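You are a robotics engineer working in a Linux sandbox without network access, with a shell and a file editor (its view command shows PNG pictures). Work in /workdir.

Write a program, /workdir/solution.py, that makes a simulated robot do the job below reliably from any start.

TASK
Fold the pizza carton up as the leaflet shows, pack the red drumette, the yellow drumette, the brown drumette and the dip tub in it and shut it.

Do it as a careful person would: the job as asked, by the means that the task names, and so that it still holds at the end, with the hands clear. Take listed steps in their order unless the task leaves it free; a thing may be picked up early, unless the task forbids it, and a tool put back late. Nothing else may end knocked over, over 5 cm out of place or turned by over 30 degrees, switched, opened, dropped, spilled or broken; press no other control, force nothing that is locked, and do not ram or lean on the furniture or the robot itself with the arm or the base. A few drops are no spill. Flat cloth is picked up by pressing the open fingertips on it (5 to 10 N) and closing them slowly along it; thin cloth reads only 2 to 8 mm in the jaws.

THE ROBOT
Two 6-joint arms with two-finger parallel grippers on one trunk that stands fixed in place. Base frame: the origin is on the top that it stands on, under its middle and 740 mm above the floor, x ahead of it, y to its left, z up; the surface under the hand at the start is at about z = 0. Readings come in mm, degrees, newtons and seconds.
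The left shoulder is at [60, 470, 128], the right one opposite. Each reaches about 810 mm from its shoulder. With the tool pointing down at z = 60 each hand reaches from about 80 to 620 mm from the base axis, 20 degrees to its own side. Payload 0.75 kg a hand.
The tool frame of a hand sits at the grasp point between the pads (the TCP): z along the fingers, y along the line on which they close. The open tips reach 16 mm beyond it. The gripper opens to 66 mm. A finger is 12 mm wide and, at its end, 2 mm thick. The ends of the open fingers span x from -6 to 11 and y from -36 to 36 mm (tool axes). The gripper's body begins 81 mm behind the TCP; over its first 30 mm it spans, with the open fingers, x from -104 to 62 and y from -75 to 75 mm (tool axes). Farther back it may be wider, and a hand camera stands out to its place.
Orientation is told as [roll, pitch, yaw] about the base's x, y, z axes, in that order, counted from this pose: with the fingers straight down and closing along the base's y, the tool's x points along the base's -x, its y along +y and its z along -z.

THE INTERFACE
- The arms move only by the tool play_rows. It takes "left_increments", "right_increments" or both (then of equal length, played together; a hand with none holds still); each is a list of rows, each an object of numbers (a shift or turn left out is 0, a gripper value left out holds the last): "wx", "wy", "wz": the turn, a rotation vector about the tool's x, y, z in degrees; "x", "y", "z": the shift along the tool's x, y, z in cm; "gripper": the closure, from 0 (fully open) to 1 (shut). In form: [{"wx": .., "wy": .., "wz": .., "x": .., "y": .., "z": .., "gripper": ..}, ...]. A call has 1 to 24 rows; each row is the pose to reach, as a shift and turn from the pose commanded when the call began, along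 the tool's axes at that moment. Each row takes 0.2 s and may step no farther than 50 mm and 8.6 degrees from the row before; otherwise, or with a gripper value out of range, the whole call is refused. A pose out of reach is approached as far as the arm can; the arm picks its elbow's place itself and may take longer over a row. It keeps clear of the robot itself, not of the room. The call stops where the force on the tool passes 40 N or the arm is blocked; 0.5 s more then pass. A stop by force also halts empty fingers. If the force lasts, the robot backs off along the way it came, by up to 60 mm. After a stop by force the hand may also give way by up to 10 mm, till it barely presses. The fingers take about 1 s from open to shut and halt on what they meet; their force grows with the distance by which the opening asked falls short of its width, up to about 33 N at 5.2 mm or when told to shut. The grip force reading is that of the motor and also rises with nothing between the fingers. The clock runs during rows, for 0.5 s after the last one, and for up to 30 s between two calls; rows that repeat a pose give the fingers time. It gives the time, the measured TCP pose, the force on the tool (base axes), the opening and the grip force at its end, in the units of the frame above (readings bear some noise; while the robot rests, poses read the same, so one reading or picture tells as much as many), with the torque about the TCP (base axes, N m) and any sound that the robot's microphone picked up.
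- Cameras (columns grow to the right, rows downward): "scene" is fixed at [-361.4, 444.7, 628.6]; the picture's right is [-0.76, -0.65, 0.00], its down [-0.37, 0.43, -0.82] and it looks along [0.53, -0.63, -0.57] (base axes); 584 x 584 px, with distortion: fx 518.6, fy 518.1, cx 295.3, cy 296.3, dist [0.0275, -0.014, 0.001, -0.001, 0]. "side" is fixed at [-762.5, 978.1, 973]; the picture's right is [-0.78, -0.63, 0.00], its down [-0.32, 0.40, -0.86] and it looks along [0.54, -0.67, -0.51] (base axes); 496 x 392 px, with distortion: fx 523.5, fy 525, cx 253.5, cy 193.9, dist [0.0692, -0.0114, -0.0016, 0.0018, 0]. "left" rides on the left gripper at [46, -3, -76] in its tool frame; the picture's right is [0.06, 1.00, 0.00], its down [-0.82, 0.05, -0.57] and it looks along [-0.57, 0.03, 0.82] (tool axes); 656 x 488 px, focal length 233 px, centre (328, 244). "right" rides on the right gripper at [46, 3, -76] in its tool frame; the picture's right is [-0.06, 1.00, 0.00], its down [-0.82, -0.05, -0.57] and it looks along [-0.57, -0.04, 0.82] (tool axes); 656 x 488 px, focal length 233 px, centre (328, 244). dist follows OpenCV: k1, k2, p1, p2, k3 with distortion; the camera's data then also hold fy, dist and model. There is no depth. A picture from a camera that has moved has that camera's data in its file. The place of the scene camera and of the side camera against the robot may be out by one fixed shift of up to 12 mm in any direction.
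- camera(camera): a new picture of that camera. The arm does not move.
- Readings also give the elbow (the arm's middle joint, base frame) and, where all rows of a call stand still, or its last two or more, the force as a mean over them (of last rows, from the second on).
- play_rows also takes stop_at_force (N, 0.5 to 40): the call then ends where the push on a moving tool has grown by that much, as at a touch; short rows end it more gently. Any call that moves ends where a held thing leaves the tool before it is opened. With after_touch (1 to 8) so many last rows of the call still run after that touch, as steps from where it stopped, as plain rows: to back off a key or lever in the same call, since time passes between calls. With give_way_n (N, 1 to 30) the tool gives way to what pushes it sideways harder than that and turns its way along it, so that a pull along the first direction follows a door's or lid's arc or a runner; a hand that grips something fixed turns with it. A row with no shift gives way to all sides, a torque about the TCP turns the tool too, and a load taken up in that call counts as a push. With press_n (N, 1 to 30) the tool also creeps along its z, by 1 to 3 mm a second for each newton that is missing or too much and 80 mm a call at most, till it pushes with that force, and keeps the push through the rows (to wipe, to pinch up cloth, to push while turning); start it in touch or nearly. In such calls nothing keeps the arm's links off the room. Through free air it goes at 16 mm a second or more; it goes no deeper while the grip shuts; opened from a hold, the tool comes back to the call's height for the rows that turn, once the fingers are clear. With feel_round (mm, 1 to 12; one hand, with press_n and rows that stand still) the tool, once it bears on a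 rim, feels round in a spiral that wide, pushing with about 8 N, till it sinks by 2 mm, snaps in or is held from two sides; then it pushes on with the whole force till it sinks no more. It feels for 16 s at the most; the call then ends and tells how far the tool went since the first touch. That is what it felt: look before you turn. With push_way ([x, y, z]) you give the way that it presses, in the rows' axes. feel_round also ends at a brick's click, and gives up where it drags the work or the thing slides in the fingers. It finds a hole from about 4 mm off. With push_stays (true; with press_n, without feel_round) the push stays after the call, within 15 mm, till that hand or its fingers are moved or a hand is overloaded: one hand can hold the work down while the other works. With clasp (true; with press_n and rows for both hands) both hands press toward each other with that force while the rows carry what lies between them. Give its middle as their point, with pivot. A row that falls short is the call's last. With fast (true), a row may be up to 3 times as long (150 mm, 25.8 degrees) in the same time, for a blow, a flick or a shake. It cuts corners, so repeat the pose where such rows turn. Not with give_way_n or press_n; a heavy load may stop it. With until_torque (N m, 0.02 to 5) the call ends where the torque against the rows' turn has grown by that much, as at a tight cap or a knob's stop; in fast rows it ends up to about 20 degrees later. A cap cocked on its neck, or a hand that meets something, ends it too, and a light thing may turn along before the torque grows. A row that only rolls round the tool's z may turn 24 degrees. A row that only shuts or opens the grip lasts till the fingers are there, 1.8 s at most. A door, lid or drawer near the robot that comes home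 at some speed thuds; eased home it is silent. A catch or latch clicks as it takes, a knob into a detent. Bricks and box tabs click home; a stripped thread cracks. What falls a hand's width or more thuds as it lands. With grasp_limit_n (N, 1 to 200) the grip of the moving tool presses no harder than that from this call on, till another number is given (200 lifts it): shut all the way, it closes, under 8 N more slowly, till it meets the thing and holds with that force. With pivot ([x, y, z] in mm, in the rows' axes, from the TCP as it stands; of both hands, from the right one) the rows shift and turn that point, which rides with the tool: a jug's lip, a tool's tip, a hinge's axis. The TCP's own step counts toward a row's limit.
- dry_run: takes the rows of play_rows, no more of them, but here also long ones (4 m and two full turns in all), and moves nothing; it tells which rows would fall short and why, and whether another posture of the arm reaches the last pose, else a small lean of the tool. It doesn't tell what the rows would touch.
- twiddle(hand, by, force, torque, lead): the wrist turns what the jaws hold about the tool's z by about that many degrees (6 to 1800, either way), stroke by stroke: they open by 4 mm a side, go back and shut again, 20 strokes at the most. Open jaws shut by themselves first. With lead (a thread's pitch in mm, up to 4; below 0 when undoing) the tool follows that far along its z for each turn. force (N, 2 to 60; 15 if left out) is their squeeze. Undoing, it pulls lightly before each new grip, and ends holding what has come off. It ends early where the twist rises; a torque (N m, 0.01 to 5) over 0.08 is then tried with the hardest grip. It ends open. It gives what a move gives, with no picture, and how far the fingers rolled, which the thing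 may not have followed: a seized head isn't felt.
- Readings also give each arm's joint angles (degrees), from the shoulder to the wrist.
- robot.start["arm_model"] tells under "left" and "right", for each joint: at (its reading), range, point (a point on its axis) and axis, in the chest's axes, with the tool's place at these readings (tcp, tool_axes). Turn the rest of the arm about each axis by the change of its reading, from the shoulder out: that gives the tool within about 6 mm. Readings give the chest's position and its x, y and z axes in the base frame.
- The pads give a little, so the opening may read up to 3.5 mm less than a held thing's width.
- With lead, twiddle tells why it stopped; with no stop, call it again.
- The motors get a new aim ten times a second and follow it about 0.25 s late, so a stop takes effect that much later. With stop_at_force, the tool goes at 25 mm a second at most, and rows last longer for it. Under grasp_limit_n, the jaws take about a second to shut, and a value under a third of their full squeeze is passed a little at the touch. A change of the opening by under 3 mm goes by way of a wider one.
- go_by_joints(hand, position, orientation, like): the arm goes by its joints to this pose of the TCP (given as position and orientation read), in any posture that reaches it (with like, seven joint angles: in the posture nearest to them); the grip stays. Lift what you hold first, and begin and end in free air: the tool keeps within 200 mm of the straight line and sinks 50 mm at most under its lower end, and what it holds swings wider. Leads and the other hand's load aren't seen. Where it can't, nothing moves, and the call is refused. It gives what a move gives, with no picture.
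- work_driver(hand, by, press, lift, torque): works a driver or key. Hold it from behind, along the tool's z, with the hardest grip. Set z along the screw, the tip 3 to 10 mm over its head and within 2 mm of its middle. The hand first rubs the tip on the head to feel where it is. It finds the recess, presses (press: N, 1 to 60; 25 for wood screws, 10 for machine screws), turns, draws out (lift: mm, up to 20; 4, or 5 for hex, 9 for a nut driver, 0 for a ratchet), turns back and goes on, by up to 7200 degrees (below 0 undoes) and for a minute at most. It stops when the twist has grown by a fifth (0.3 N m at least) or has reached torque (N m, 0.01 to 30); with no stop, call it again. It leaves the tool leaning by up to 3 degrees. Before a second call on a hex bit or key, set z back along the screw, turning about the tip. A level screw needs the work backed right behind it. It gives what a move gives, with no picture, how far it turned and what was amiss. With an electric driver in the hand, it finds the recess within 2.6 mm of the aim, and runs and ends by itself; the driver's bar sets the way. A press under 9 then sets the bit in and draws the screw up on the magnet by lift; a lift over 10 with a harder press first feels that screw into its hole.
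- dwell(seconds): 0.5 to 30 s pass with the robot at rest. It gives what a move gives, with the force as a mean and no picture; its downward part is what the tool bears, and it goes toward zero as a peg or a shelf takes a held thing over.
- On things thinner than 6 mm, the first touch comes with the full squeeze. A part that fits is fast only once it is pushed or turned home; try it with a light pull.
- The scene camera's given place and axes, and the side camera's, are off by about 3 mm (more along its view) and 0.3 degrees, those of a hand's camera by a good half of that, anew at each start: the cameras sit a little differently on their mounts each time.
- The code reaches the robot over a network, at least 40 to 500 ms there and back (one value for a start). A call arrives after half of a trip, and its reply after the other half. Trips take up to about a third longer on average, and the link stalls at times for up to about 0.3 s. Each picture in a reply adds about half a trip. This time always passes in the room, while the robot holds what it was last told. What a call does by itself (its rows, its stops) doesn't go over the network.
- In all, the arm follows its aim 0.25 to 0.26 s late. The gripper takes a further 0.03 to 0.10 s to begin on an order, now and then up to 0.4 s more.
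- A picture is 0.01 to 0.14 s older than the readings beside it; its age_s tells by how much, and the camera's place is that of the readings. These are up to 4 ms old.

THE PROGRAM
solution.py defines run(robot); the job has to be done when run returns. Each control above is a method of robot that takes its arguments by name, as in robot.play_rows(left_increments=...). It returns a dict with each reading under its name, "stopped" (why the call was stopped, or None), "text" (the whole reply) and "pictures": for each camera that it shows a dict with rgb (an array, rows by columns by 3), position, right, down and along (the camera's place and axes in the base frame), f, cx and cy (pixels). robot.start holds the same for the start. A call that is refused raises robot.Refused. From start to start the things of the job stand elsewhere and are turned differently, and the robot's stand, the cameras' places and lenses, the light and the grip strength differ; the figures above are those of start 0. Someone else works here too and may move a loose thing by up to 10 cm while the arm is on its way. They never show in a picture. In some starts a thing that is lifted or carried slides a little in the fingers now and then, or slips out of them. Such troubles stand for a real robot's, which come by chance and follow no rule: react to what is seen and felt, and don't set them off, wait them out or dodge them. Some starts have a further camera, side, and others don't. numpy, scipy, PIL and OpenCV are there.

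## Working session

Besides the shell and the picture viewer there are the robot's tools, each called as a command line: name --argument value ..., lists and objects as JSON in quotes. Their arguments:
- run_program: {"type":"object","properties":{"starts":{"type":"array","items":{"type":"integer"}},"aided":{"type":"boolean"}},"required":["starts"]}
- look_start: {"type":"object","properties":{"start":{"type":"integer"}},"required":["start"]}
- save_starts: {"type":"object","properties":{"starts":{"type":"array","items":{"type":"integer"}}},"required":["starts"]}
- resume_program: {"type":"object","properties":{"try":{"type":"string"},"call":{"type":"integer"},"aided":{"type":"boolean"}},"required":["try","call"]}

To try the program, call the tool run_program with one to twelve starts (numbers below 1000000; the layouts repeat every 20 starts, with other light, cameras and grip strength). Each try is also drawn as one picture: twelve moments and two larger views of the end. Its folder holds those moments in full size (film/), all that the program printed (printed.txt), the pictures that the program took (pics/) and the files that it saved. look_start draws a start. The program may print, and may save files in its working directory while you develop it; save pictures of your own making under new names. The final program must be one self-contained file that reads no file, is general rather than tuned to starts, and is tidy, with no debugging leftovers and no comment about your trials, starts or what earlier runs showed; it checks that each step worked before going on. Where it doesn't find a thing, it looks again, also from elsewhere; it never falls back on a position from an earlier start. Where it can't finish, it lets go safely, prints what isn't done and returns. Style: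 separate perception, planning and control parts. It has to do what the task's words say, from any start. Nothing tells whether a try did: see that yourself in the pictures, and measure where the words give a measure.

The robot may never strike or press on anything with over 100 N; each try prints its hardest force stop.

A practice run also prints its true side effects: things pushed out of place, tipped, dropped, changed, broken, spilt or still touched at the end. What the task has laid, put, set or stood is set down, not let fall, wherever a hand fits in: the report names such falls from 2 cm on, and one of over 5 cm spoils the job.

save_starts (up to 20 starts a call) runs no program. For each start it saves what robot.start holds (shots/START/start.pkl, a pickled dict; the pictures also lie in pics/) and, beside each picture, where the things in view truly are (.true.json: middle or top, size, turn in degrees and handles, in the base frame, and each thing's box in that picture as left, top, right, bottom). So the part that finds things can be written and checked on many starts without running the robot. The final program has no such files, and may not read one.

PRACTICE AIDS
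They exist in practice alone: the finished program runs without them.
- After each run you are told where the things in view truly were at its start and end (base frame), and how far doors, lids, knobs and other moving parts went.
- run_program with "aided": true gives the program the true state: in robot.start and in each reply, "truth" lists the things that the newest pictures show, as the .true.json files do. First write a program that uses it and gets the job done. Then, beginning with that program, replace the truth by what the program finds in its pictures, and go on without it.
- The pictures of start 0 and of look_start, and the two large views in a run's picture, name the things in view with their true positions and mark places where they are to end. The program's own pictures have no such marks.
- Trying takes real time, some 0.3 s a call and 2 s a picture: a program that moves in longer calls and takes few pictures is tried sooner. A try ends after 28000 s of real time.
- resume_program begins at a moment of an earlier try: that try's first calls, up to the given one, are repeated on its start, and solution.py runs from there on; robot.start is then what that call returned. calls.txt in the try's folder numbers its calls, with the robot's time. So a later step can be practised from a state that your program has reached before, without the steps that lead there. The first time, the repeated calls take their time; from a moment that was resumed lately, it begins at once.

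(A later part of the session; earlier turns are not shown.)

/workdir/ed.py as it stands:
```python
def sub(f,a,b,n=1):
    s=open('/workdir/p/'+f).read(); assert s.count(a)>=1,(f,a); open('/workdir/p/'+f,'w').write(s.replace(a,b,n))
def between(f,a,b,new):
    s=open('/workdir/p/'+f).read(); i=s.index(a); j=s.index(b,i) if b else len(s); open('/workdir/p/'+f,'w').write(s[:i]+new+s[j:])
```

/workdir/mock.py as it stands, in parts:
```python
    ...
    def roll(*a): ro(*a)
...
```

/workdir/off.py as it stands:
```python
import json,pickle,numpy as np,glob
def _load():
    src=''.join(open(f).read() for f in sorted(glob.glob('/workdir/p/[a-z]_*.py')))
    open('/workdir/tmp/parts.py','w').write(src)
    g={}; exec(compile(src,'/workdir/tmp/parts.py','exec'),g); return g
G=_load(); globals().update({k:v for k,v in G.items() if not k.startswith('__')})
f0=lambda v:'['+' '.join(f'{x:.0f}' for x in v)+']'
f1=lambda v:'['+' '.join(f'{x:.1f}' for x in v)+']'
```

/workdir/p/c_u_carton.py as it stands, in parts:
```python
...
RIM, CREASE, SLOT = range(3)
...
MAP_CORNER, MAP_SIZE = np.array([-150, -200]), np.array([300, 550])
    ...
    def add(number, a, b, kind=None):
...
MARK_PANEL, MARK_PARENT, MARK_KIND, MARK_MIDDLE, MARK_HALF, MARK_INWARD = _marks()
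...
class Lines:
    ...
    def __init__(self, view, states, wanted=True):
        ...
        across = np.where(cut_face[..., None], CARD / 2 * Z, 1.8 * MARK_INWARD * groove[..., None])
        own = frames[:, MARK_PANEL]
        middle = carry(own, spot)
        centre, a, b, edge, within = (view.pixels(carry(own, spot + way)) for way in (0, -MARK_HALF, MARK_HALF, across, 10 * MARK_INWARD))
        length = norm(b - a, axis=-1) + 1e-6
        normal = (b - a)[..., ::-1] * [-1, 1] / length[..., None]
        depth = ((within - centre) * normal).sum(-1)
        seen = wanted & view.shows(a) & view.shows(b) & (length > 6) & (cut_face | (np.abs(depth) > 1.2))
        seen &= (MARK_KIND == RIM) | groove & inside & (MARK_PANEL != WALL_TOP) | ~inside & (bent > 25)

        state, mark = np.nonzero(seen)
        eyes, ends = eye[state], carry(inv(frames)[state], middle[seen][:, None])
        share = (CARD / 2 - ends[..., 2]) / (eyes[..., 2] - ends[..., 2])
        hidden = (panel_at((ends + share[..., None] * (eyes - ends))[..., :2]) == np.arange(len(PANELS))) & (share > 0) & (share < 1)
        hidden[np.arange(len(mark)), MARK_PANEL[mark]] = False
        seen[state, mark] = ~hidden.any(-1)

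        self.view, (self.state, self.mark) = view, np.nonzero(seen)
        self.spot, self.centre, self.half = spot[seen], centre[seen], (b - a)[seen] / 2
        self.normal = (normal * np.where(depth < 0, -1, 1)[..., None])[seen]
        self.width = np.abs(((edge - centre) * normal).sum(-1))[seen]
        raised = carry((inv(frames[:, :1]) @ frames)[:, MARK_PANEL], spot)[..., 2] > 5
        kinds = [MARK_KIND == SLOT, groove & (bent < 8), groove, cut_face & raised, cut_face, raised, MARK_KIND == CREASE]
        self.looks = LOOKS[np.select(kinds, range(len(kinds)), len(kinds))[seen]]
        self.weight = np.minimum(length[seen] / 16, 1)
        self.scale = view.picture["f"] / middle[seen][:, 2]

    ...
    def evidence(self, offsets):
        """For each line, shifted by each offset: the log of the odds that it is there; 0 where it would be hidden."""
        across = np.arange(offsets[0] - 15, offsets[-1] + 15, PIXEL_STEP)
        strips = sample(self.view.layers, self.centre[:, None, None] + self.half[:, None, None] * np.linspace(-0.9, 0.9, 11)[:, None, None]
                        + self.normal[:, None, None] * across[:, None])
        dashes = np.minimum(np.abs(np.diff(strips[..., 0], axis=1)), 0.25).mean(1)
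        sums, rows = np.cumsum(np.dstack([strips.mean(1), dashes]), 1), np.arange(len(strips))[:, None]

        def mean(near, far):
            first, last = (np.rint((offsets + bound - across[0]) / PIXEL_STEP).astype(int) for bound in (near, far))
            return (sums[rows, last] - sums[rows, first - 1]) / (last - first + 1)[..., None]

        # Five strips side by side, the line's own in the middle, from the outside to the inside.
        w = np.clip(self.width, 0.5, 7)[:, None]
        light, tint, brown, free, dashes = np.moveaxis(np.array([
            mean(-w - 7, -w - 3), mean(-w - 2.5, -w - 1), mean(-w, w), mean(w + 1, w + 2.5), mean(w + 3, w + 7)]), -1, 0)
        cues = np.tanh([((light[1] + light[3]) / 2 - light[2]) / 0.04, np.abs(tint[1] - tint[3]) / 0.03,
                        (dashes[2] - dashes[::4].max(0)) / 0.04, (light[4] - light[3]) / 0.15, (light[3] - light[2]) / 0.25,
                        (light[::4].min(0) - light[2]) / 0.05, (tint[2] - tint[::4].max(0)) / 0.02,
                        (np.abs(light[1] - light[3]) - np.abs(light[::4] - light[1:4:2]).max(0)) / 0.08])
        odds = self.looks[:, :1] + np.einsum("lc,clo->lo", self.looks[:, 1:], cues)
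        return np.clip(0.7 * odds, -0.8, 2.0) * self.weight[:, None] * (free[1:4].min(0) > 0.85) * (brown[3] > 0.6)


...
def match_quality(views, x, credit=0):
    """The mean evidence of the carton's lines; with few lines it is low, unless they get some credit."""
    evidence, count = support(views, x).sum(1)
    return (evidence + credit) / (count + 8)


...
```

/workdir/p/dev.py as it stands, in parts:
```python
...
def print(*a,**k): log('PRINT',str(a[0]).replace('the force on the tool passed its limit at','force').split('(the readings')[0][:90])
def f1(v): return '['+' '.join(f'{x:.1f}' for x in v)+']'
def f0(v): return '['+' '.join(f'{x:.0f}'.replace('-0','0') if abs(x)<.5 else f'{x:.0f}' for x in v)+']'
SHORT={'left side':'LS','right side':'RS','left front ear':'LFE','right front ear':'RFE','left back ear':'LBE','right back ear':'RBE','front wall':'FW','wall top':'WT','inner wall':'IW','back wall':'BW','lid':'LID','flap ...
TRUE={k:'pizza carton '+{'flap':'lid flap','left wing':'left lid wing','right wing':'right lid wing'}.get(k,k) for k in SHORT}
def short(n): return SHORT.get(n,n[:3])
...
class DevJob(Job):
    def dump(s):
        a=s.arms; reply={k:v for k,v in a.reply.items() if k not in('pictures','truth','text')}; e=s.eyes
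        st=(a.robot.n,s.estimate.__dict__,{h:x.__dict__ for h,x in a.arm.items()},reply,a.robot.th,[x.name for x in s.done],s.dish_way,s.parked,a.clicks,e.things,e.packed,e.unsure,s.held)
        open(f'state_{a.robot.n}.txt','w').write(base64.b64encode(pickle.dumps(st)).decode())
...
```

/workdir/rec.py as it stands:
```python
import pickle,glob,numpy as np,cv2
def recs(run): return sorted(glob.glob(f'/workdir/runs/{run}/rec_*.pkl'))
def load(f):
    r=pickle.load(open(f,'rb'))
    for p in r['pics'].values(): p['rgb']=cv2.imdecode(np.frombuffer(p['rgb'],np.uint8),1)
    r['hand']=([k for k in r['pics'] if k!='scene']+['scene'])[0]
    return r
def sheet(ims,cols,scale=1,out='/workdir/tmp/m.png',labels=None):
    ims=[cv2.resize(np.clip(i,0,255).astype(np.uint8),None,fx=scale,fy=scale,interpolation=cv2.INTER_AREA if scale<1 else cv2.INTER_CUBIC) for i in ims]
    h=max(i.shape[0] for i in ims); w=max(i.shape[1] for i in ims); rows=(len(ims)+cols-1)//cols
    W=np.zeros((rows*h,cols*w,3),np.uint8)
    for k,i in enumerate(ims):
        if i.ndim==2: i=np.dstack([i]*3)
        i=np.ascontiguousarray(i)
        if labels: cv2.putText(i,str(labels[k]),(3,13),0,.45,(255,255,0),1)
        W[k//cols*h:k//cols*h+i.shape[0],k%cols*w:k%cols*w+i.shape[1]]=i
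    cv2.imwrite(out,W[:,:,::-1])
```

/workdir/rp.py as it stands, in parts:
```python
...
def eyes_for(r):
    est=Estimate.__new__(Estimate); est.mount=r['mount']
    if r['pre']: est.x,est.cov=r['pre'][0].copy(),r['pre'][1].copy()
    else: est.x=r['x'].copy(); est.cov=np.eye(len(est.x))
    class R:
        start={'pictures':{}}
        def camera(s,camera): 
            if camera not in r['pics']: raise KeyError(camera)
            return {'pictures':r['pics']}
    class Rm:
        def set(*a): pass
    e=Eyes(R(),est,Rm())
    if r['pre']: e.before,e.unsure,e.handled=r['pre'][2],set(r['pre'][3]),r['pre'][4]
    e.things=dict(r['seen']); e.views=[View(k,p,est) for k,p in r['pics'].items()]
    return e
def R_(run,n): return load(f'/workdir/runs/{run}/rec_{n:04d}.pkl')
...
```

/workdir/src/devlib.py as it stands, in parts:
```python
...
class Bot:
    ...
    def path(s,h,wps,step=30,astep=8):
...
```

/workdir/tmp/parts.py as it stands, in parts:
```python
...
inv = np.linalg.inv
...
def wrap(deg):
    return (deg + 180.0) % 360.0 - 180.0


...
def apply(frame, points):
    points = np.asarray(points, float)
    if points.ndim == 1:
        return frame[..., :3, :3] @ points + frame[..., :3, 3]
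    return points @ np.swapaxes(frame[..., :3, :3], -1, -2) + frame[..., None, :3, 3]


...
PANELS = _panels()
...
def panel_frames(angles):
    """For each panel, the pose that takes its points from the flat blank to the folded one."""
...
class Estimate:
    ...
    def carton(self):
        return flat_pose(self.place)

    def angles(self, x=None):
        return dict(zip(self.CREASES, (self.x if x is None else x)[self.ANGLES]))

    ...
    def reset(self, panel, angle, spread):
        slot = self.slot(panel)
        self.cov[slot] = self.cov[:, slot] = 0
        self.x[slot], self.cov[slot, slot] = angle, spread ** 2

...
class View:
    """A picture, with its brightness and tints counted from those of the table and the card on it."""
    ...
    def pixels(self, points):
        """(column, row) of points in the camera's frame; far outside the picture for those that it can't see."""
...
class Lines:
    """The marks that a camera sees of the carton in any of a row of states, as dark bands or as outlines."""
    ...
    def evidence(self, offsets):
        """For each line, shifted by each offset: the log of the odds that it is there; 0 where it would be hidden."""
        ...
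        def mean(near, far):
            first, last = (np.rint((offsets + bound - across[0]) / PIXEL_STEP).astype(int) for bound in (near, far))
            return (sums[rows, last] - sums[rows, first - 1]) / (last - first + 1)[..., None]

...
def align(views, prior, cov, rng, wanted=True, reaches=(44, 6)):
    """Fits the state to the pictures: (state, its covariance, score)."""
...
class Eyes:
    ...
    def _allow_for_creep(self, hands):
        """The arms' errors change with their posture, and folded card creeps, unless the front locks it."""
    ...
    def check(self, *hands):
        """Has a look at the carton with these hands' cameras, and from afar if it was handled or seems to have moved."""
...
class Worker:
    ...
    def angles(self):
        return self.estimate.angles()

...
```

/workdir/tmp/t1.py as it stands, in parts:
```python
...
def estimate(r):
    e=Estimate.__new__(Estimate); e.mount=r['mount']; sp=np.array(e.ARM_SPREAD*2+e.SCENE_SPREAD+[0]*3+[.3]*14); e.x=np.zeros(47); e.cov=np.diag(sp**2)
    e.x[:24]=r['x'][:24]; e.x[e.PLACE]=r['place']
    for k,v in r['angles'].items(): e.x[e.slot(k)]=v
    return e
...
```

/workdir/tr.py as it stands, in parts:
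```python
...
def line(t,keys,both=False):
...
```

View /workdir/tmp/m.png

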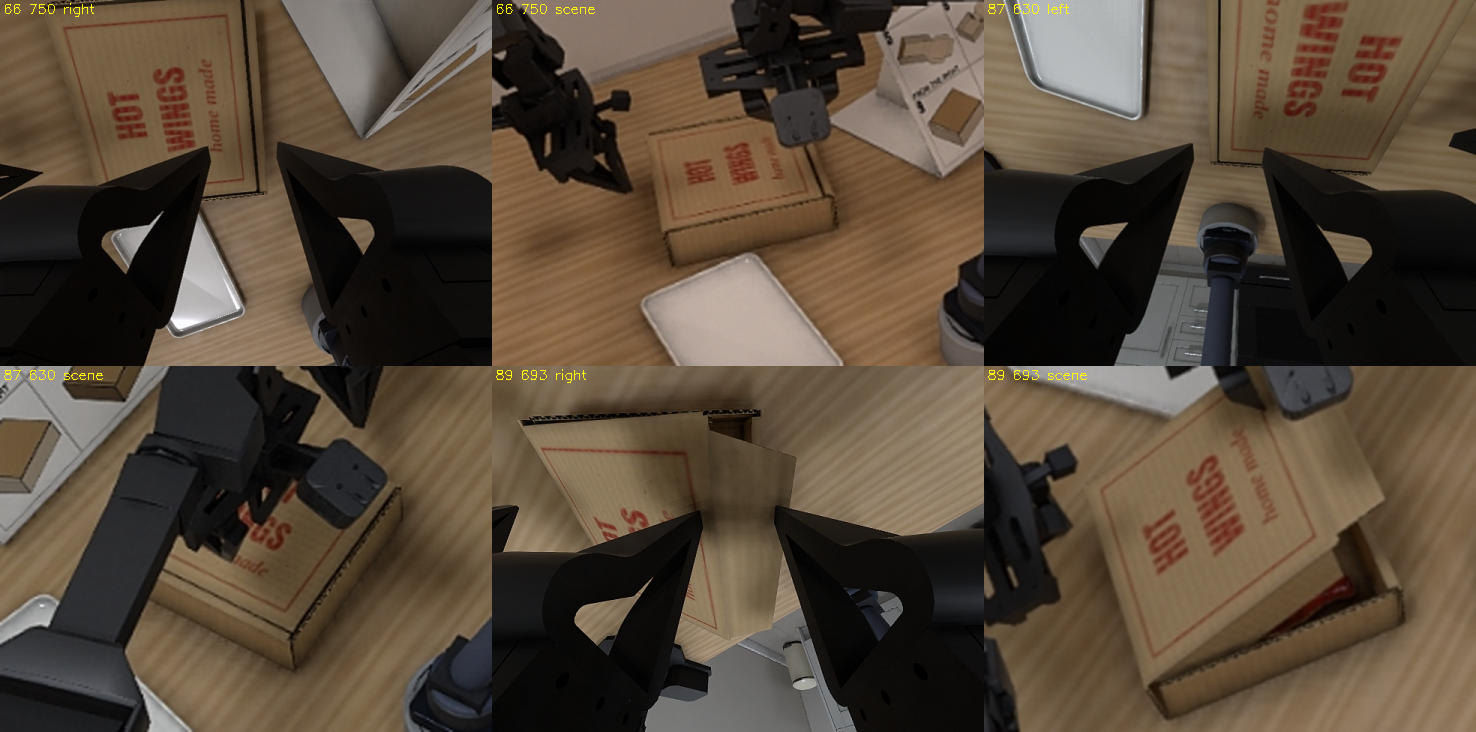

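```bash
cd /workdir && sed -n 1,95p p/c_u_carton.py; sed -n 15,48p p/c_t_view.py; grep -n '"lid"' p/b_model.py
```

```text
# ======================================================================================
# Perception: the carton, from its edges and creases
# ======================================================================================

RIM, CREASE, SLOT = range(3)
PIXEL_STEP = 0.5
WALL_TOP = list(PANELS).index("wall top")  # seen from inside, its two creases look like one

# How a kind of line looks: the weights of these cues in the log of its odds.
#                      none  thin  tint  dashed shaded lighter wide  redder sharp
#                            dip   step         inside inside  dip          step
LOOKS = np.array([[-2.7, 1.0, 2.6, 0.4, 0.5, 1.5, 0.5, 2.6, 1.3],  # slot
                  [-2.6, 3.8, 1.2, -4.1, -0.1, 1.7, 2.2, -3.2, 0.6],  # flat crease
                  [-1.4, 1.5, 0.6, -0.5, 1.9, -1.0, 1.2, -1.5, 1.5],  # inner corner
                  [-1.7, 0.9, 2.5, 1.8, -1.0, 0.5, 0.6, -1.1, 0.5],  # cut face, raised
                  [-1.6, -0.1, 2.5, -0.6, -0.6, 3.6, 1.8, -0.6, 0.8],  # cut face on the table
                  [-1.6, 0.3, 3.1, -0.5, -0.8, 0.6, 0.7, -0.7, 0.9],  # outline, raised
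                  [-2.9, 1.0, 2.1, -0.3, 2.9, -4.4, 1.5, 0.2, 0.6],  # foot of a wall
                  [-1.9, -0.9, 4.9, -0.4, -0.7, 2.6, 1.3, -1.4, 0.8]])  # outline on the table
MAP_CORNER, MAP_SIZE = np.array([-150, -200]), np.array([300, 550])


def _panel_map():
    """For each mm of the flat blank, the number of the panel there, or -1."""
    numbers = np.full(MAP_SIZE[::-1], -1, np.int16)
    for number, panel in enumerate(PANELS.values()):
        cv2.fillPoly(numbers, [np.rint(16 * (panel["outline"] - MAP_CORNER)).astype(np.int32)], number, shift=4)
    return numbers


PANEL_MAP = _panel_map()


def panel_at(points):
    x, y = np.moveaxis(np.clip(np.rint(points - MAP_CORNER), 0, MAP_SIZE - 1).astype(int), -1, 0)
    return PANEL_MAP[y, x]


def _marks():
    """Short pieces of the blank's lines: their panel, the one next to it, kind, middle, half length and inward way."""
    marks = []

    def add(number, a, b, kind=None):
        count, inward = max(1, round(norm(b - a) / 24)), (b - a)[::-1] * [-1, 1] / norm(b - a)
        for middle in np.linspace(a, b, 2 * count + 1)[1::2] if norm(b - a) > 12 else []:
            inward = inward if panel_at(middle + 2 * inward) == number else -inward
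            beyond = number if kind else panel_at(middle - 1.4 * inward)
            if beyond <= number:
                marks.append((number, beyond if beyond >= 0 else number, kind or (CREASE if 0 <= beyond < number else RIM),
                              [*middle, 0], [*(b - a) / (2 * count), 0], [*inward, 0]))

    for number, panel in enumerate(PANELS.values()):
        for a, b in zip(panel["outline"], np.roll(panel["outline"], 1, 0)):
            add(number, a, b)
    for sign in (1, -1):
        add(0, np.array([34 * sign, -79.3]), np.array([67 * sign, -79.3]), SLOT)
    return [np.array(column) for column in zip(*marks)]


MARK_PANEL, MARK_PARENT, MARK_KIND, MARK_MIDDLE, MARK_HALF, MARK_INWARD = _marks()


def panels_in_view(view, x):
    """The panels' poses in the camera's frame, for a row of states."""
    return np.array([inv(view.camera(state)) @ flat_pose(state[Estimate.PLACE]) @ np.array(list(panel_frames(view.estimate.angles(state)).values()))
                     for state in x])


def carry(frames, points):
    return (frames[..., :3, :3] @ points[..., None])[..., 0] + frames[..., :3, 3]


class Lines:
    """The marks that a camera sees of the carton in any of a row of states, as dark bands or as outlines."""

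    def __init__(self, view, states, wanted=True):
        frames = panels_in_view(view, states)
        eye = inv(frames)[..., :3, 3]
        facing = (eye - [0, 0, CARD / 2])[..., 2]
        inside, parent_inside = facing[:, MARK_PANEL] > 0, facing[:, MARK_PARENT] > 0
        bent = np.clip(np.c_[np.zeros(len(states)), states[:, Estimate.ANGLES]][:, MARK_PANEL], 0, 110)
        cut_face = (MARK_KIND == RIM) & (((eye[:, MARK_PANEL] - MARK_MIDDLE) * MARK_INWARD).sum(-1) < 0)
        groove = (MARK_KIND == SLOT) | (MARK_KIND == CREASE) & inside & parent_inside

        # A line lies along a face's border; a band reaches across the cut face, or to both sides of a groove.
        spot = MARK_MIDDLE + CARD * Z * np.where(cut_face, 0.5, inside)[..., None]
        spot = spot + MARK_INWARD * (groove * CARD / 2 * np.tan(np.radians(bent / 2)))[..., None]
        across = np.where(cut_face[..., None], CARD / 2 * Z, 1.8 * MARK_INWARD * groove[..., None])
        own = frames[:, MARK_PANEL]
        middle = carry(own, spot)
        centre, a, b, edge, within = (view.pixels(carry(own, spot + way)) for way in (0, -MARK_HALF, MARK_HALF, across, 10 * MARK_INWARD))
        length = norm(b - a, axis=-1) + 1e-6
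        normal = (b - a)[..., ::-1] * [-1, 1] / length[..., None]
        red, green, blue = np.moveaxis(np.log(cv2.GaussianBlur(picture["rgb"].astype(np.float32), (0, 0), 0.6) + 3), 2, 0)
        tints = np.dstack([(red + green + blue) / 3, red - blue, red - green])
        spots = self.on_plane(np.dstack(np.indices(red.shape)[::-1]), 0.0)[..., :2]
        self.on_table = ((TABLE[0] < spots) & (spots < TABLE[1])).all(-1)
        wood = np.vstack([tints[self.on_table][::31], np.tile([4.7, 0.4, 0.18], (60, 1))])
        wood = wood[wood[:, 0] > np.percentile(wood[:, 0], 90) - 0.8]
        wood = wood[np.abs(wood[:, 1] - np.percentile(wood[:, 1], 75, method="nearest")) < 0.15]
        self.light, self.warmth, self.redness = np.moveaxis(tints - np.median(wood, 0).astype(np.float32), 2, 0)
        light, warmth = (cv2.GaussianBlur(layer, (0, 0), 1.0) for layer in (self.light, self.warmth))
        self.brown = warmth > -0.19 + 0.3 * np.clip(-light - 0.3, 0, 1.3)
        self.robot = cv2.morphologyEx((~self.brown & (light < -0.3)).astype(np.uint8), cv2.MORPH_OPEN, np.ones((4, 4))) > 0
        self.layers = np.dstack([self.light, self.redness - 0.15 * self.warmth, self.brown, ~self.robot]).astype(np.float32)
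        self._colours = {}

    def colours(self, colour):
        if colour not in self._colours:
            self._colours[colour] = colour_map(self, colour).astype(np.float32)
        return self._colours[colour]

    def camera(self, x=None):
        return self.estimate.camera(self.name, self.given, x)

    def pixels(self, points):
        """(column, row) of points in the camera's frame; far outside the picture for those that it can't see."""
        picture = self.picture
        x, y = np.moveaxis(points[..., :2] / np.maximum(points[..., 2:], 1e-3), -1, 0)
        k1, k2, p1, p2, k3 = picture.get("dist", np.zeros(5))
        r2 = np.minimum(x * x + y * y, 1.5)
        scale = 1 + r2 * (k1 + r2 * (k2 + r2 * k3))
        x, y = x * scale + 2 * p1 * x * y + p2 * (r2 + 2 * x * x), y * scale + 2 * p2 * x * y + p1 * (r2 + 2 * y * y)
        pixels = np.stack([picture["f"] * x + picture["cx"], picture.get("fy", picture["f"]) * y + picture["cy"]], -1) - 0.5
        return np.where(points[..., 2:] > 15, np.clip(pixels, -3000, 3000), -3000)

    def on_plane(self, pixels, height):
129:        "lid": ("back wall", (0, 134.5), 90, _band(86.5, 134.5, 298.3)),
130:        "flap": ("lid", (0, 298.3), 90, [(-82, 298.3), (82, 298.3), (70.3, 337.3), (-70.3, 337.3)]),
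139:                ("wing", "lid", (86.5, 232), 0, [(86.5, 141), (99, 145.5), (113, 161), (125.6, 185), (125.6, 276.5), (86.5, 292)])):
173:            shares = (1.0, 0.7, 0.35) if name == "lid" else (1.0,)
```

```bash
cd /workdir && cat > tmp/lp.py <<'EOF'
import sys,glob,pickle; sys.path.insert(0,'/workdir')
from rp import *
ims=[];labs=[];L=[]
for d in sorted(glob.glob('/workdir/runs/098*')+glob.glob('/workdir/runs/101*')):
    run=d.split('/')[-1]; got=False
    for f in sorted(glob.glob(d+'/rec_*.pkl')):
        n=int(f[-8:-4])
        if n<520 or n>770: continue
        r=pickle.load(open(f,'rb'))
        if r['what']=='check' and r['angles'].get('lid',0)>30:
            L.append((run,n))
            if r['angles']['lid']>88 and not got:
                got=True; r=R_(run,n); e=eyes_for(r); e.estimate.x=r['x']; v=View('scene',r['pics']['scene'],e.estimate)
                g=np.stack(np.meshgrid(np.arange(-100,100,1.),np.arange(120,320,1.),[0]),-1).reshape(-1,3)
                px=v.pixels(apply(inv(v.camera())@e.estimate.carton@panel_frames({'back wall':89,'lid':91})['lid'],g)).astype(np.float32).reshape(200,200,2)
                ims.append(cv2.remap(v.picture['rgb'],px[...,0],px[...,1],cv2.INTER_CUBIC)); labs.append(run[-2:])
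pickle.dump(L,open('/workdir/tmp/lidrecs.pkl','wb')); print(len(L))
sheet(ims,5,1.0,labels=labs)
EOF
python3 tmp/lp.py
```

```text
55
```

View /workdir/tmp/m.png

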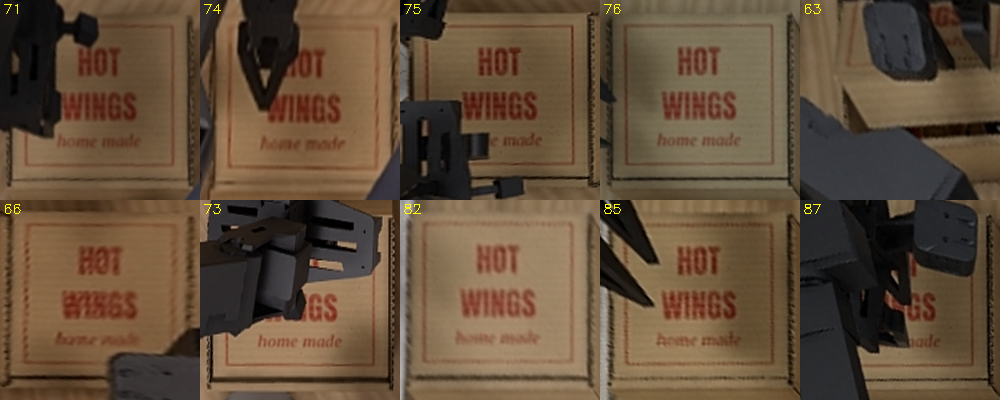

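```bash
cd /workdir && rm -rf p_old5 && cp -r p p_old5 && cat > e.py <<'EOF'
from ed import *
f='c_u_carton.py'
sub(f,'RIM, CREASE, SLOT = range(3)','RIM, CREASE, SLOT, PRINT = range(4)')
between(f,'#                      none  thin','MAP_CORNER, MAP_SIZE','''# none, thin dip, tint step, dashed, shaded inside, lighter inside, wide dip, redder, sharp step, red
LOOKS = np.array([[-1.0, 0.0, 0.0, 0.0, 0.0, 0.0, 0.0, 0.5, 0.0, 4.5],  # the frame printed on the lid
                  [-2.7, 1.0, 2.6, 0.4, 0.5, 1.5, 0.5, 2.6, 1.3, 0],  # slot
                  [-2.6, 3.8, 1.2, -4.1, -0.1, 1.7, 2.2, -3.2, 0.6, 0],  # flat crease
                  [-1.4, 1.5, 0.6, -0.5, 1.9, -1.0, 1.2, -1.5, 1.5, 0],  # inner corner
                  [-1.7, 0.9, 2.5, 1.8, -1.0, 0.5, 0.6, -1.1, 0.5, 0],  # cut face, raised
                  [-1.6, -0.1, 2.5, -0.6, -0.6, 3.6, 1.8, -0.6, 0.8, 0],  # cut face on the table
                  [-1.6, 0.3, 3.1, -0.5, -0.8, 0.6, 0.7, -0.7, 0.9, 0],  # outline, raised
                  [-2.9, 1.0, 2.1, -0.3, 2.9, -4.4, 1.5, 0.2, 0.6, 0],  # foot of a wall
                  [-1.9, -0.9, 4.9, -0.4, -0.7, 2.6, 1.3, -1.4, 0.8, 0]])  # outline on the table
''')
sub(f,'''np.array([67 * sign, -79.3]), SLOT)
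''','''np.array([67 * sign, -79.3]), SLOT)
    frame = np.array([(-73, 147.4), (73, 147.4), (73, 285.4), (-73, 285.4)])
    for a, b in zip(frame, np.roll(frame, 1, 0)):
        add(list(PANELS).index("lid"), a, b, PRINT)
''')
sub(f,'1.8 * MARK_INWARD * groove[..., None])','MARK_INWARD * (1.8 * groove + 0.7 * (MARK_KIND == PRINT))[..., None])')
sub(f,'~inside & (bent > 25)','~inside & ((bent > 25) | (MARK_KIND == PRINT))')
sub(f,'kinds = [MARK_KIND == SLOT, ','kinds = [MARK_KIND == PRINT, MARK_KIND == SLOT, ')
EOF
cat ed.py; python3 e.py; cat > tmp/le.py <<'EOF'
import sys,glob,pickle; sys.path.insert(0,'/workdir')
from rp import *
L=pickle.load(open('/workdir/tmp/lidrecs.pkl','rb')); k=int(sys.argv[1])
L=[(run,n) for run,n in L if not(run=='101_start63' and n>670) and not (run=='101_start89' and n>745)]
L=[x for x in L if pickle.load(open(f'/workdir/runs/{x[0]}/rec_{x[1]:04d}.pkl','rb'))['pre'][4]]
for run,n in L[k::2]:
    r=R_(run,n); e=eyes_for(r); e.locked=True; t0=time.time(); A=e.estimate.angles()
    if abs(A['lid']-92)<.1: e.shapes=[dict(zip(("back wall", "lid", "flap"), s)) for s in ((88, 92, 88), (85, 79, 88), (84, 62, 40), (55, 50, 45))]
    try: e.check(*[h for h in r['pics'] if h!='scene'])
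    except Trouble as t: print(t)
    A=e.estimate.angles(); d=e.estimate.place-r['place']; d[2]=wrap(d[2])
    print(run[-2:],n,f0(d),*[f"{A[p]:.0f}({r['angles'][p]:.0f})" for p in("back wall", "lid", "flap")],f'q{match_quality(e.views,e.estimate.x):.2f} {time.time()-t0:.0f}s',flush=True)
EOF
export OMP_NUM_THREADS=1; python3 tmp/le.py 0 > tmp/o0.txt 2>&1 & python3 tmp/le.py 1 > tmp/o1.txt 2>&1; wait; sort tmp/o0.txt tmp/o1.txt
```

```text
def sub(f,a,b,n=1):
    s=open('/workdir/p/'+f).read(); assert s.count(a)>=1,(f,a); open('/workdir/p/'+f,'w').write(s.replace(a,b,n))
def between(f,a,b,new):
    s=open('/workdir/p/'+f).read(); i=s.index(a); j=s.index(b,i) if b else len(s); open('/workdir/p/'+f,'w').write(s[:i]+new+s[j:])
                               ~~~~~~~~~^^^^^^^^^^^^^^^^^^^^^^^^^^^^^^^^^^^^^^^
                               ~~~~~~~~~^^^^^^^^^^^^^^^^^^^^^^^^^^^^^^^^^^^^^^^
                          ~~~~~~~~~~~~~~^^^^^^^^^
                          ~~~~~~~~~~~~~~^^^^^^^^^
                    ~~~~~^^^^^^^^^^^^^^^^^^^^^^^^^^^^^^^^^^^^^^
                    ~~~~~^^^^^^^^^^^^^^^^^^^^^^^^^^^^^^^^^^^^^^
                ~~~~~~~~~~^^^^^^^^^^^^^^^^^^^^^^^^^^^^^^^^^^^^^^^^^^^^^^^^^^^^^^^^^^
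                ~~~~~~~~~~^^^^^^^^^^^^^^^^^^^^^^^^^^^^^^^^^^^^^^^^^^^^^^^^^^^^^^^^^^
         ~~~~~~~^^^^^^^^^^^^^^^^^^^^^^^^^^^^^^^^^^^^^^^
         ~~~~~~~^^^^^^^^^^^^^^^^^^^^^^^^^^^^^^^^^^^^^^^
    best = self._fit(views)
    best = self._fit(views)
    evidence = np.vstack([lines.evidence(offsets) for lines in seen])
    evidence = np.vstack([lines.evidence(offsets) for lines in seen])
    fits.append(fit_carton(views, self.estimate, self.unsure, self.before, self.rng))
    fits.append(fit_carton(views, self.estimate, self.unsure, self.before, self.rng))
    odds = self.looks[:, :1] + np.einsum("lc,clo->lo", self.looks[:, 1:], cues)
    odds = self.looks[:, :1] + np.einsum("lc,clo->lo", self.looks[:, 1:], cues)
    return c_einsum(*operands, **kwargs)
    return c_einsum(*operands, **kwargs)
    try: e.check(*[h for h in r['pics'] if h!='scene'])
    try: e.check(*[h for h in r['pics'] if h!='scene'])
    x, cov, score = align(views, estimate.x, estimate.cov, rng)
    x, cov, score = align(views, estimate.x, estimate.cov, rng)
  File "/workdir/tmp/le.py", line 9, in <module>
  File "/workdir/tmp/le.py", line 9, in <module>
  File "/workdir/tmp/parts.py", line 1762, in _fit
  File "/workdir/tmp/parts.py", line 1762, in _fit
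  File "/workdir/tmp/parts.py", line 1796, in check
  File "/workdir/tmp/parts.py", line 1796, in check
  File "/workdir/tmp/parts.py", line 599, in evidence
  File "/workdir/tmp/parts.py", line 599, in evidence
  File "/workdir/tmp/parts.py", line 646, in align
  File "/workdir/tmp/parts.py", line 646, in align
  File "/workdir/tmp/parts.py", line 690, in fit_carton
  File "/workdir/tmp/parts.py", line 690, in fit_carton
Traceback (most recent call last):
Traceback (most recent call last):
ValueError: operands could not be broadcast together with remapped shapes [original->remapped]: (36,9)->(36,newaxis,9) (8,36,177)->(36,177,8) 
ValueError: operands could not be broadcast together with remapped shapes [original->remapped]: (43,9)->(43,newaxis,9) (8,43,177)->(43,177,8) 
```

```bash
cd /workdir && cat > e.py <<'EOF'
from ed import *
sub('c_u_carton.py','''light[1:4:2]).max(0)) / 0.08])''','''light[1:4:2]).max(0)) / 0.08,
                        (tint[2] - tint[::4].max(0)) / 0.1 - 0.2])''')
EOF
python3 e.py; export OMP_NUM_THREADS=1; (python3 tmp/le.py 0 > tmp/o0.txt 2>&1 & sleep 2; python3 tmp/le.py 1 > tmp/o1.txt 2>&1; wait; sort tmp/o0.txt tmp/o1.txt | cut -c1-100 | head -40)
```

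```text
                           ^^^^^^^^^^^^^^
                           ^^^^^^^^^^^^^^
         ~~~~~~~^^^^^^^^^^^^^^^^^^^^^^^^^^^^^^^^^^^^^^^
         ~~~~~~~^^^^^^^^^^^^^^^^^^^^^^^^^^^^^^^^^^^^^^^
    estimate.forget_arm(hand)
    estimate.forget_arm(hand)
    fresh = self._fit_afresh(views, hands)
    fresh = self._fit_afresh(views, hands)
    self.cov[part, part] = self.first_cov[part, part]
    self.cov[part, part] = self.first_cov[part, part]
    try: e.check(*[h for h in r['pics'] if h!='scene'])
    try: e.check(*[h for h in r['pics'] if h!='scene'])
    ~~~~~~~~~~~~~~~~~~~^^^^^^
    ~~~~~~~~~~~~~~~~~~~^^^^^^
  File "/workdir/tmp/le.py", line 9, in <module>
  File "/workdir/tmp/le.py", line 9, in <module>
  File "/workdir/tmp/parts.py", line 1786, in _fit_afresh
  File "/workdir/tmp/parts.py", line 1786, in _fit_afresh
  File "/workdir/tmp/parts.py", line 1804, in check
  File "/workdir/tmp/parts.py", line 1804, in check
  File "/workdir/tmp/parts.py", line 370, in forget_arm
  File "/workdir/tmp/parts.py", line 370, in forget_arm
71 722 [-2 1 0] 90(90) 88(90) 88(90) q1.18 15s
AttributeError: 'Estimate' object has no attribute 'first_cov'
AttributeError: 'Estimate' object has no attribute 'first_cov'
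Traceback (most recent call last):
Traceback (most recent call last):
```

```bash
cd /workdir && sed -i "s/est.mount=r\['mount'\]/est.mount=r['mount']; est.first_cov=np.diag(np.r_[Estimate.ARM_SPREAD*2,np.ones(23)]**2)/" rp.py && cat > tmp/lq.py <<'EOF'
import sys,glob,pickle; sys.path.insert(0,'/workdir')
from rp import *
ims=[]
for run,n in (('101_start66',750),('101_start85',564),('101_start82',578)):
    r=R_(run,n); e=eyes_for(r); e.locked=True; e._allow_for_creep([h for h in r['pics'] if h!='scene'])
    for p in("back wall", "lid", "flap"): e.estimate.reset(p,r['angles'][p],2)
    e.estimate.x[e.estimate.PLACE][:2]=r['place'][:2]
    x,cov,s=align(e.views,e.estimate.x,e.estimate.cov,e.rng)
    for v in e.views:
        L=Lines(v,x[None]); ev=L.evidence(np.arange(-1,1.1,.5)).max(1); k=1 if v.name!='scene' else 3
        im=cv2.resize(v.picture['rgb'],None,fx=k,fy=k,interpolation=cv2.INTER_CUBIC)
        for c,h,z,w in zip(L.centre,L.half,ev,L.weight):
            if z: cv2.line(im,*[tuple(np.rint((c+.5+s*.6*h)*k-.5).astype(int)) for s in(1,-1)],(0,255,0) if z>w else (255,255,0) if z>0 else (0,80,255),1)
        if k>1: u,w=np.clip((L.centre.mean(0)*3-[328,244]).astype(int),0,1000); im=im[w:w+488,u:u+656]
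        ims.append(im); pr=MARK_KIND[L.mark]==PRINT
        print(run,v.name,f'{match_quality([v],x):.2f}','print',f1(ev[pr]/L.weight[pr]))
sheet(ims,3,.75)
EOF
python3 tmp/lq.py
```

```text
101_start66 right 1.40 print [-0.0 -0.0 -0.0 -0.0 0.0 2.0 2.0 2.0 2.0 2.0 2.0 0.0 2.0 2.0 2.0 2.0 2.0 2.0 2.0 2.0 2.0 2.0 2.0 2.0]
101_start66 scene 0.93 print [0.5 0.8 0.3 0.4 0.4 0.4 0.5 -0.0 0.6 0.9 0.2 1.1 -0.0 -0.0 -0.2 -0.6 0.1 -0.3 0.0 0.1 -0.8 -0.0 -0.0]
101_start85 left 0.10 print []
101_start85 scene 0.68 print []
101_start82 left 1.02 print [-0.0 -0.0 -0.0 -0.0 0.0 2.0 2.0 2.0 2.0 1.9 0.0 2.0 2.0 2.0 1.9 2.0 2.0 1.9]
101_start82 scene 0.73 print [0.9 1.1 1.0 1.0 1.1 0.7 -0.4 -0.5 -0.8 -0.8 -0.8 -0.1 0.8 0.7 0.7 0.5 0.8 0.5 -0.4 -0.3 -0.8 -0.8 -0.8 0.1]
```

View /workdir/tmp/m.png

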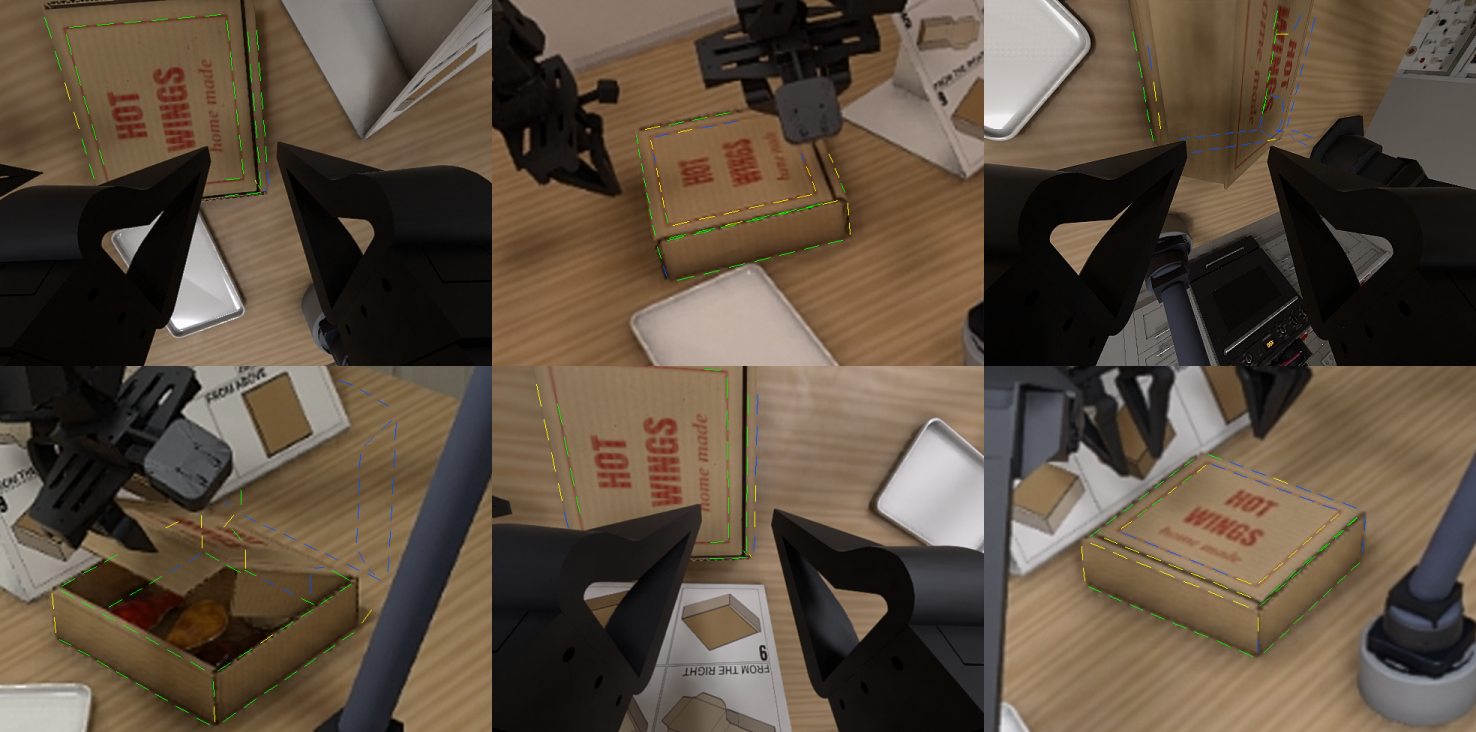

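```bash
cd /workdir && cat > e.py <<'EOF'
from ed import *
sub('c_u_carton.py','''(tint[2] - tint[::4].max(0)) / 0.1 - 0.2])''','''(tint[2] - tint[::4].mean(0)) / (0.05 * np.clip(self.scale, 0.5, 2)[:, None]) - 0.5])''')
EOF
python3 e.py; export OMP_NUM_THREADS=1; (python3 tmp/le.py 0 > tmp/o0.txt 2>&1 & sleep 2; python3 tmp/le.py 1 > tmp/o1.txt 2>&1; wait; sort tmp/o0.txt tmp/o1.txt | cut -c1-100 | head -40)
```

```text
63 641 [-3 -1 -1] 89(29) 70(52) 83(74) q1.01 14s
63 650 [-3 -13 -0] 76(60) 25(40) 70(61) q1.24 18s
63 667 [-1 -3 0] 38(34) 57(60) 45(47) q1.40 34s
66 736 [-4 -0 0] 88(28) 62(61) 53(54) q1.14 18s
66 750 [-4 -0 0] 87(89) 93(92) 68(88) q1.51 10s
66 753 [-2 0 1] 88(89) 92(92) 93(88) q1.47 2s
66 756 [-2 1 0] 89(89) 91(92) 72(88) q1.50 6s
66 759 [-2 4 1] 91(89) 89(92) 68(88) q1.46 2s
71 710 [-3 2 -2] 88(28) 63(60) 56(59) q0.95 17s
71 722 [-1 1 0] 90(90) 89(90) 79(90) q1.34 13s
73 689 [-2 0 -0] 89(30) 62(61) 55(45) q1.28 9s
73 701 [-1 2 -0] 91(90) 84(92) 69(88) q1.50 8s
74 735 [-0 5 -1] 86(29) 65(60) 62(47) q0.98 12s
74 747 [-2 5 -1] 84(88) 96(93) 88(87) q1.22 13s
74 761 [-1 6 -1] 84(88) 98(93) 77(87) q1.15 9s
75 663 [2 4 0] 87(29) 61(58) 59(61) q1.27 11s
75 675 [1 4 1] 88(90) 90(91) 69(90) q1.52 9s
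76 530 [-1 -0 -0] 91(29) 58(59) 56(54) q1.00 18s
76 543 [-1 -1 -0] 87(89) 94(92) 80(88) q1.50 14s
82 566 [1 -2 -0] 92(30) 59(61) 56(49) q0.96 21s
82 578 [1 0 -0] 84(87) 95(92) 88(87) q1.08 18s
82 595 [0 -0 0] 85(87) 94(92) 88(87) q1.08 11s
85 564 [-3 1 -0] 91(28) 59(60) 56(50) q1.06 19s
85 576 [-3 2 -0] 88(90) 91(90) 83(90) q1.34 16s
87 618 [-3 -1 -1] 89(30) 57(57) 54(48) q0.97 20s
87 630 [-2 -1 -0] 89(90) 90(90) 103(90) q1.36 13s
87 646 [-1 -4 -0] 92(90) 87(92) 89(88) q1.39 27s
89 681 [-2 -2 1] 89(29) 61(59) 41(44) q1.26 4s
89 693 [-1 -1 1] 83(84) 68(67) 19(29) q1.43 14s
89 707 [-4 -3 1] 81(84) 61(62) 67(38) q1.15 14s
89 720 [-2 -1 -0] 83(84) 68(68) 62(-31) q1.32 41s
89 732 [-2 -0 -0] 85(84) 68(70) 97(-35) q1.27 7s
89 744 [-0 1 0] 86(84) 65(67) 93(-44) q1.38 11s
```

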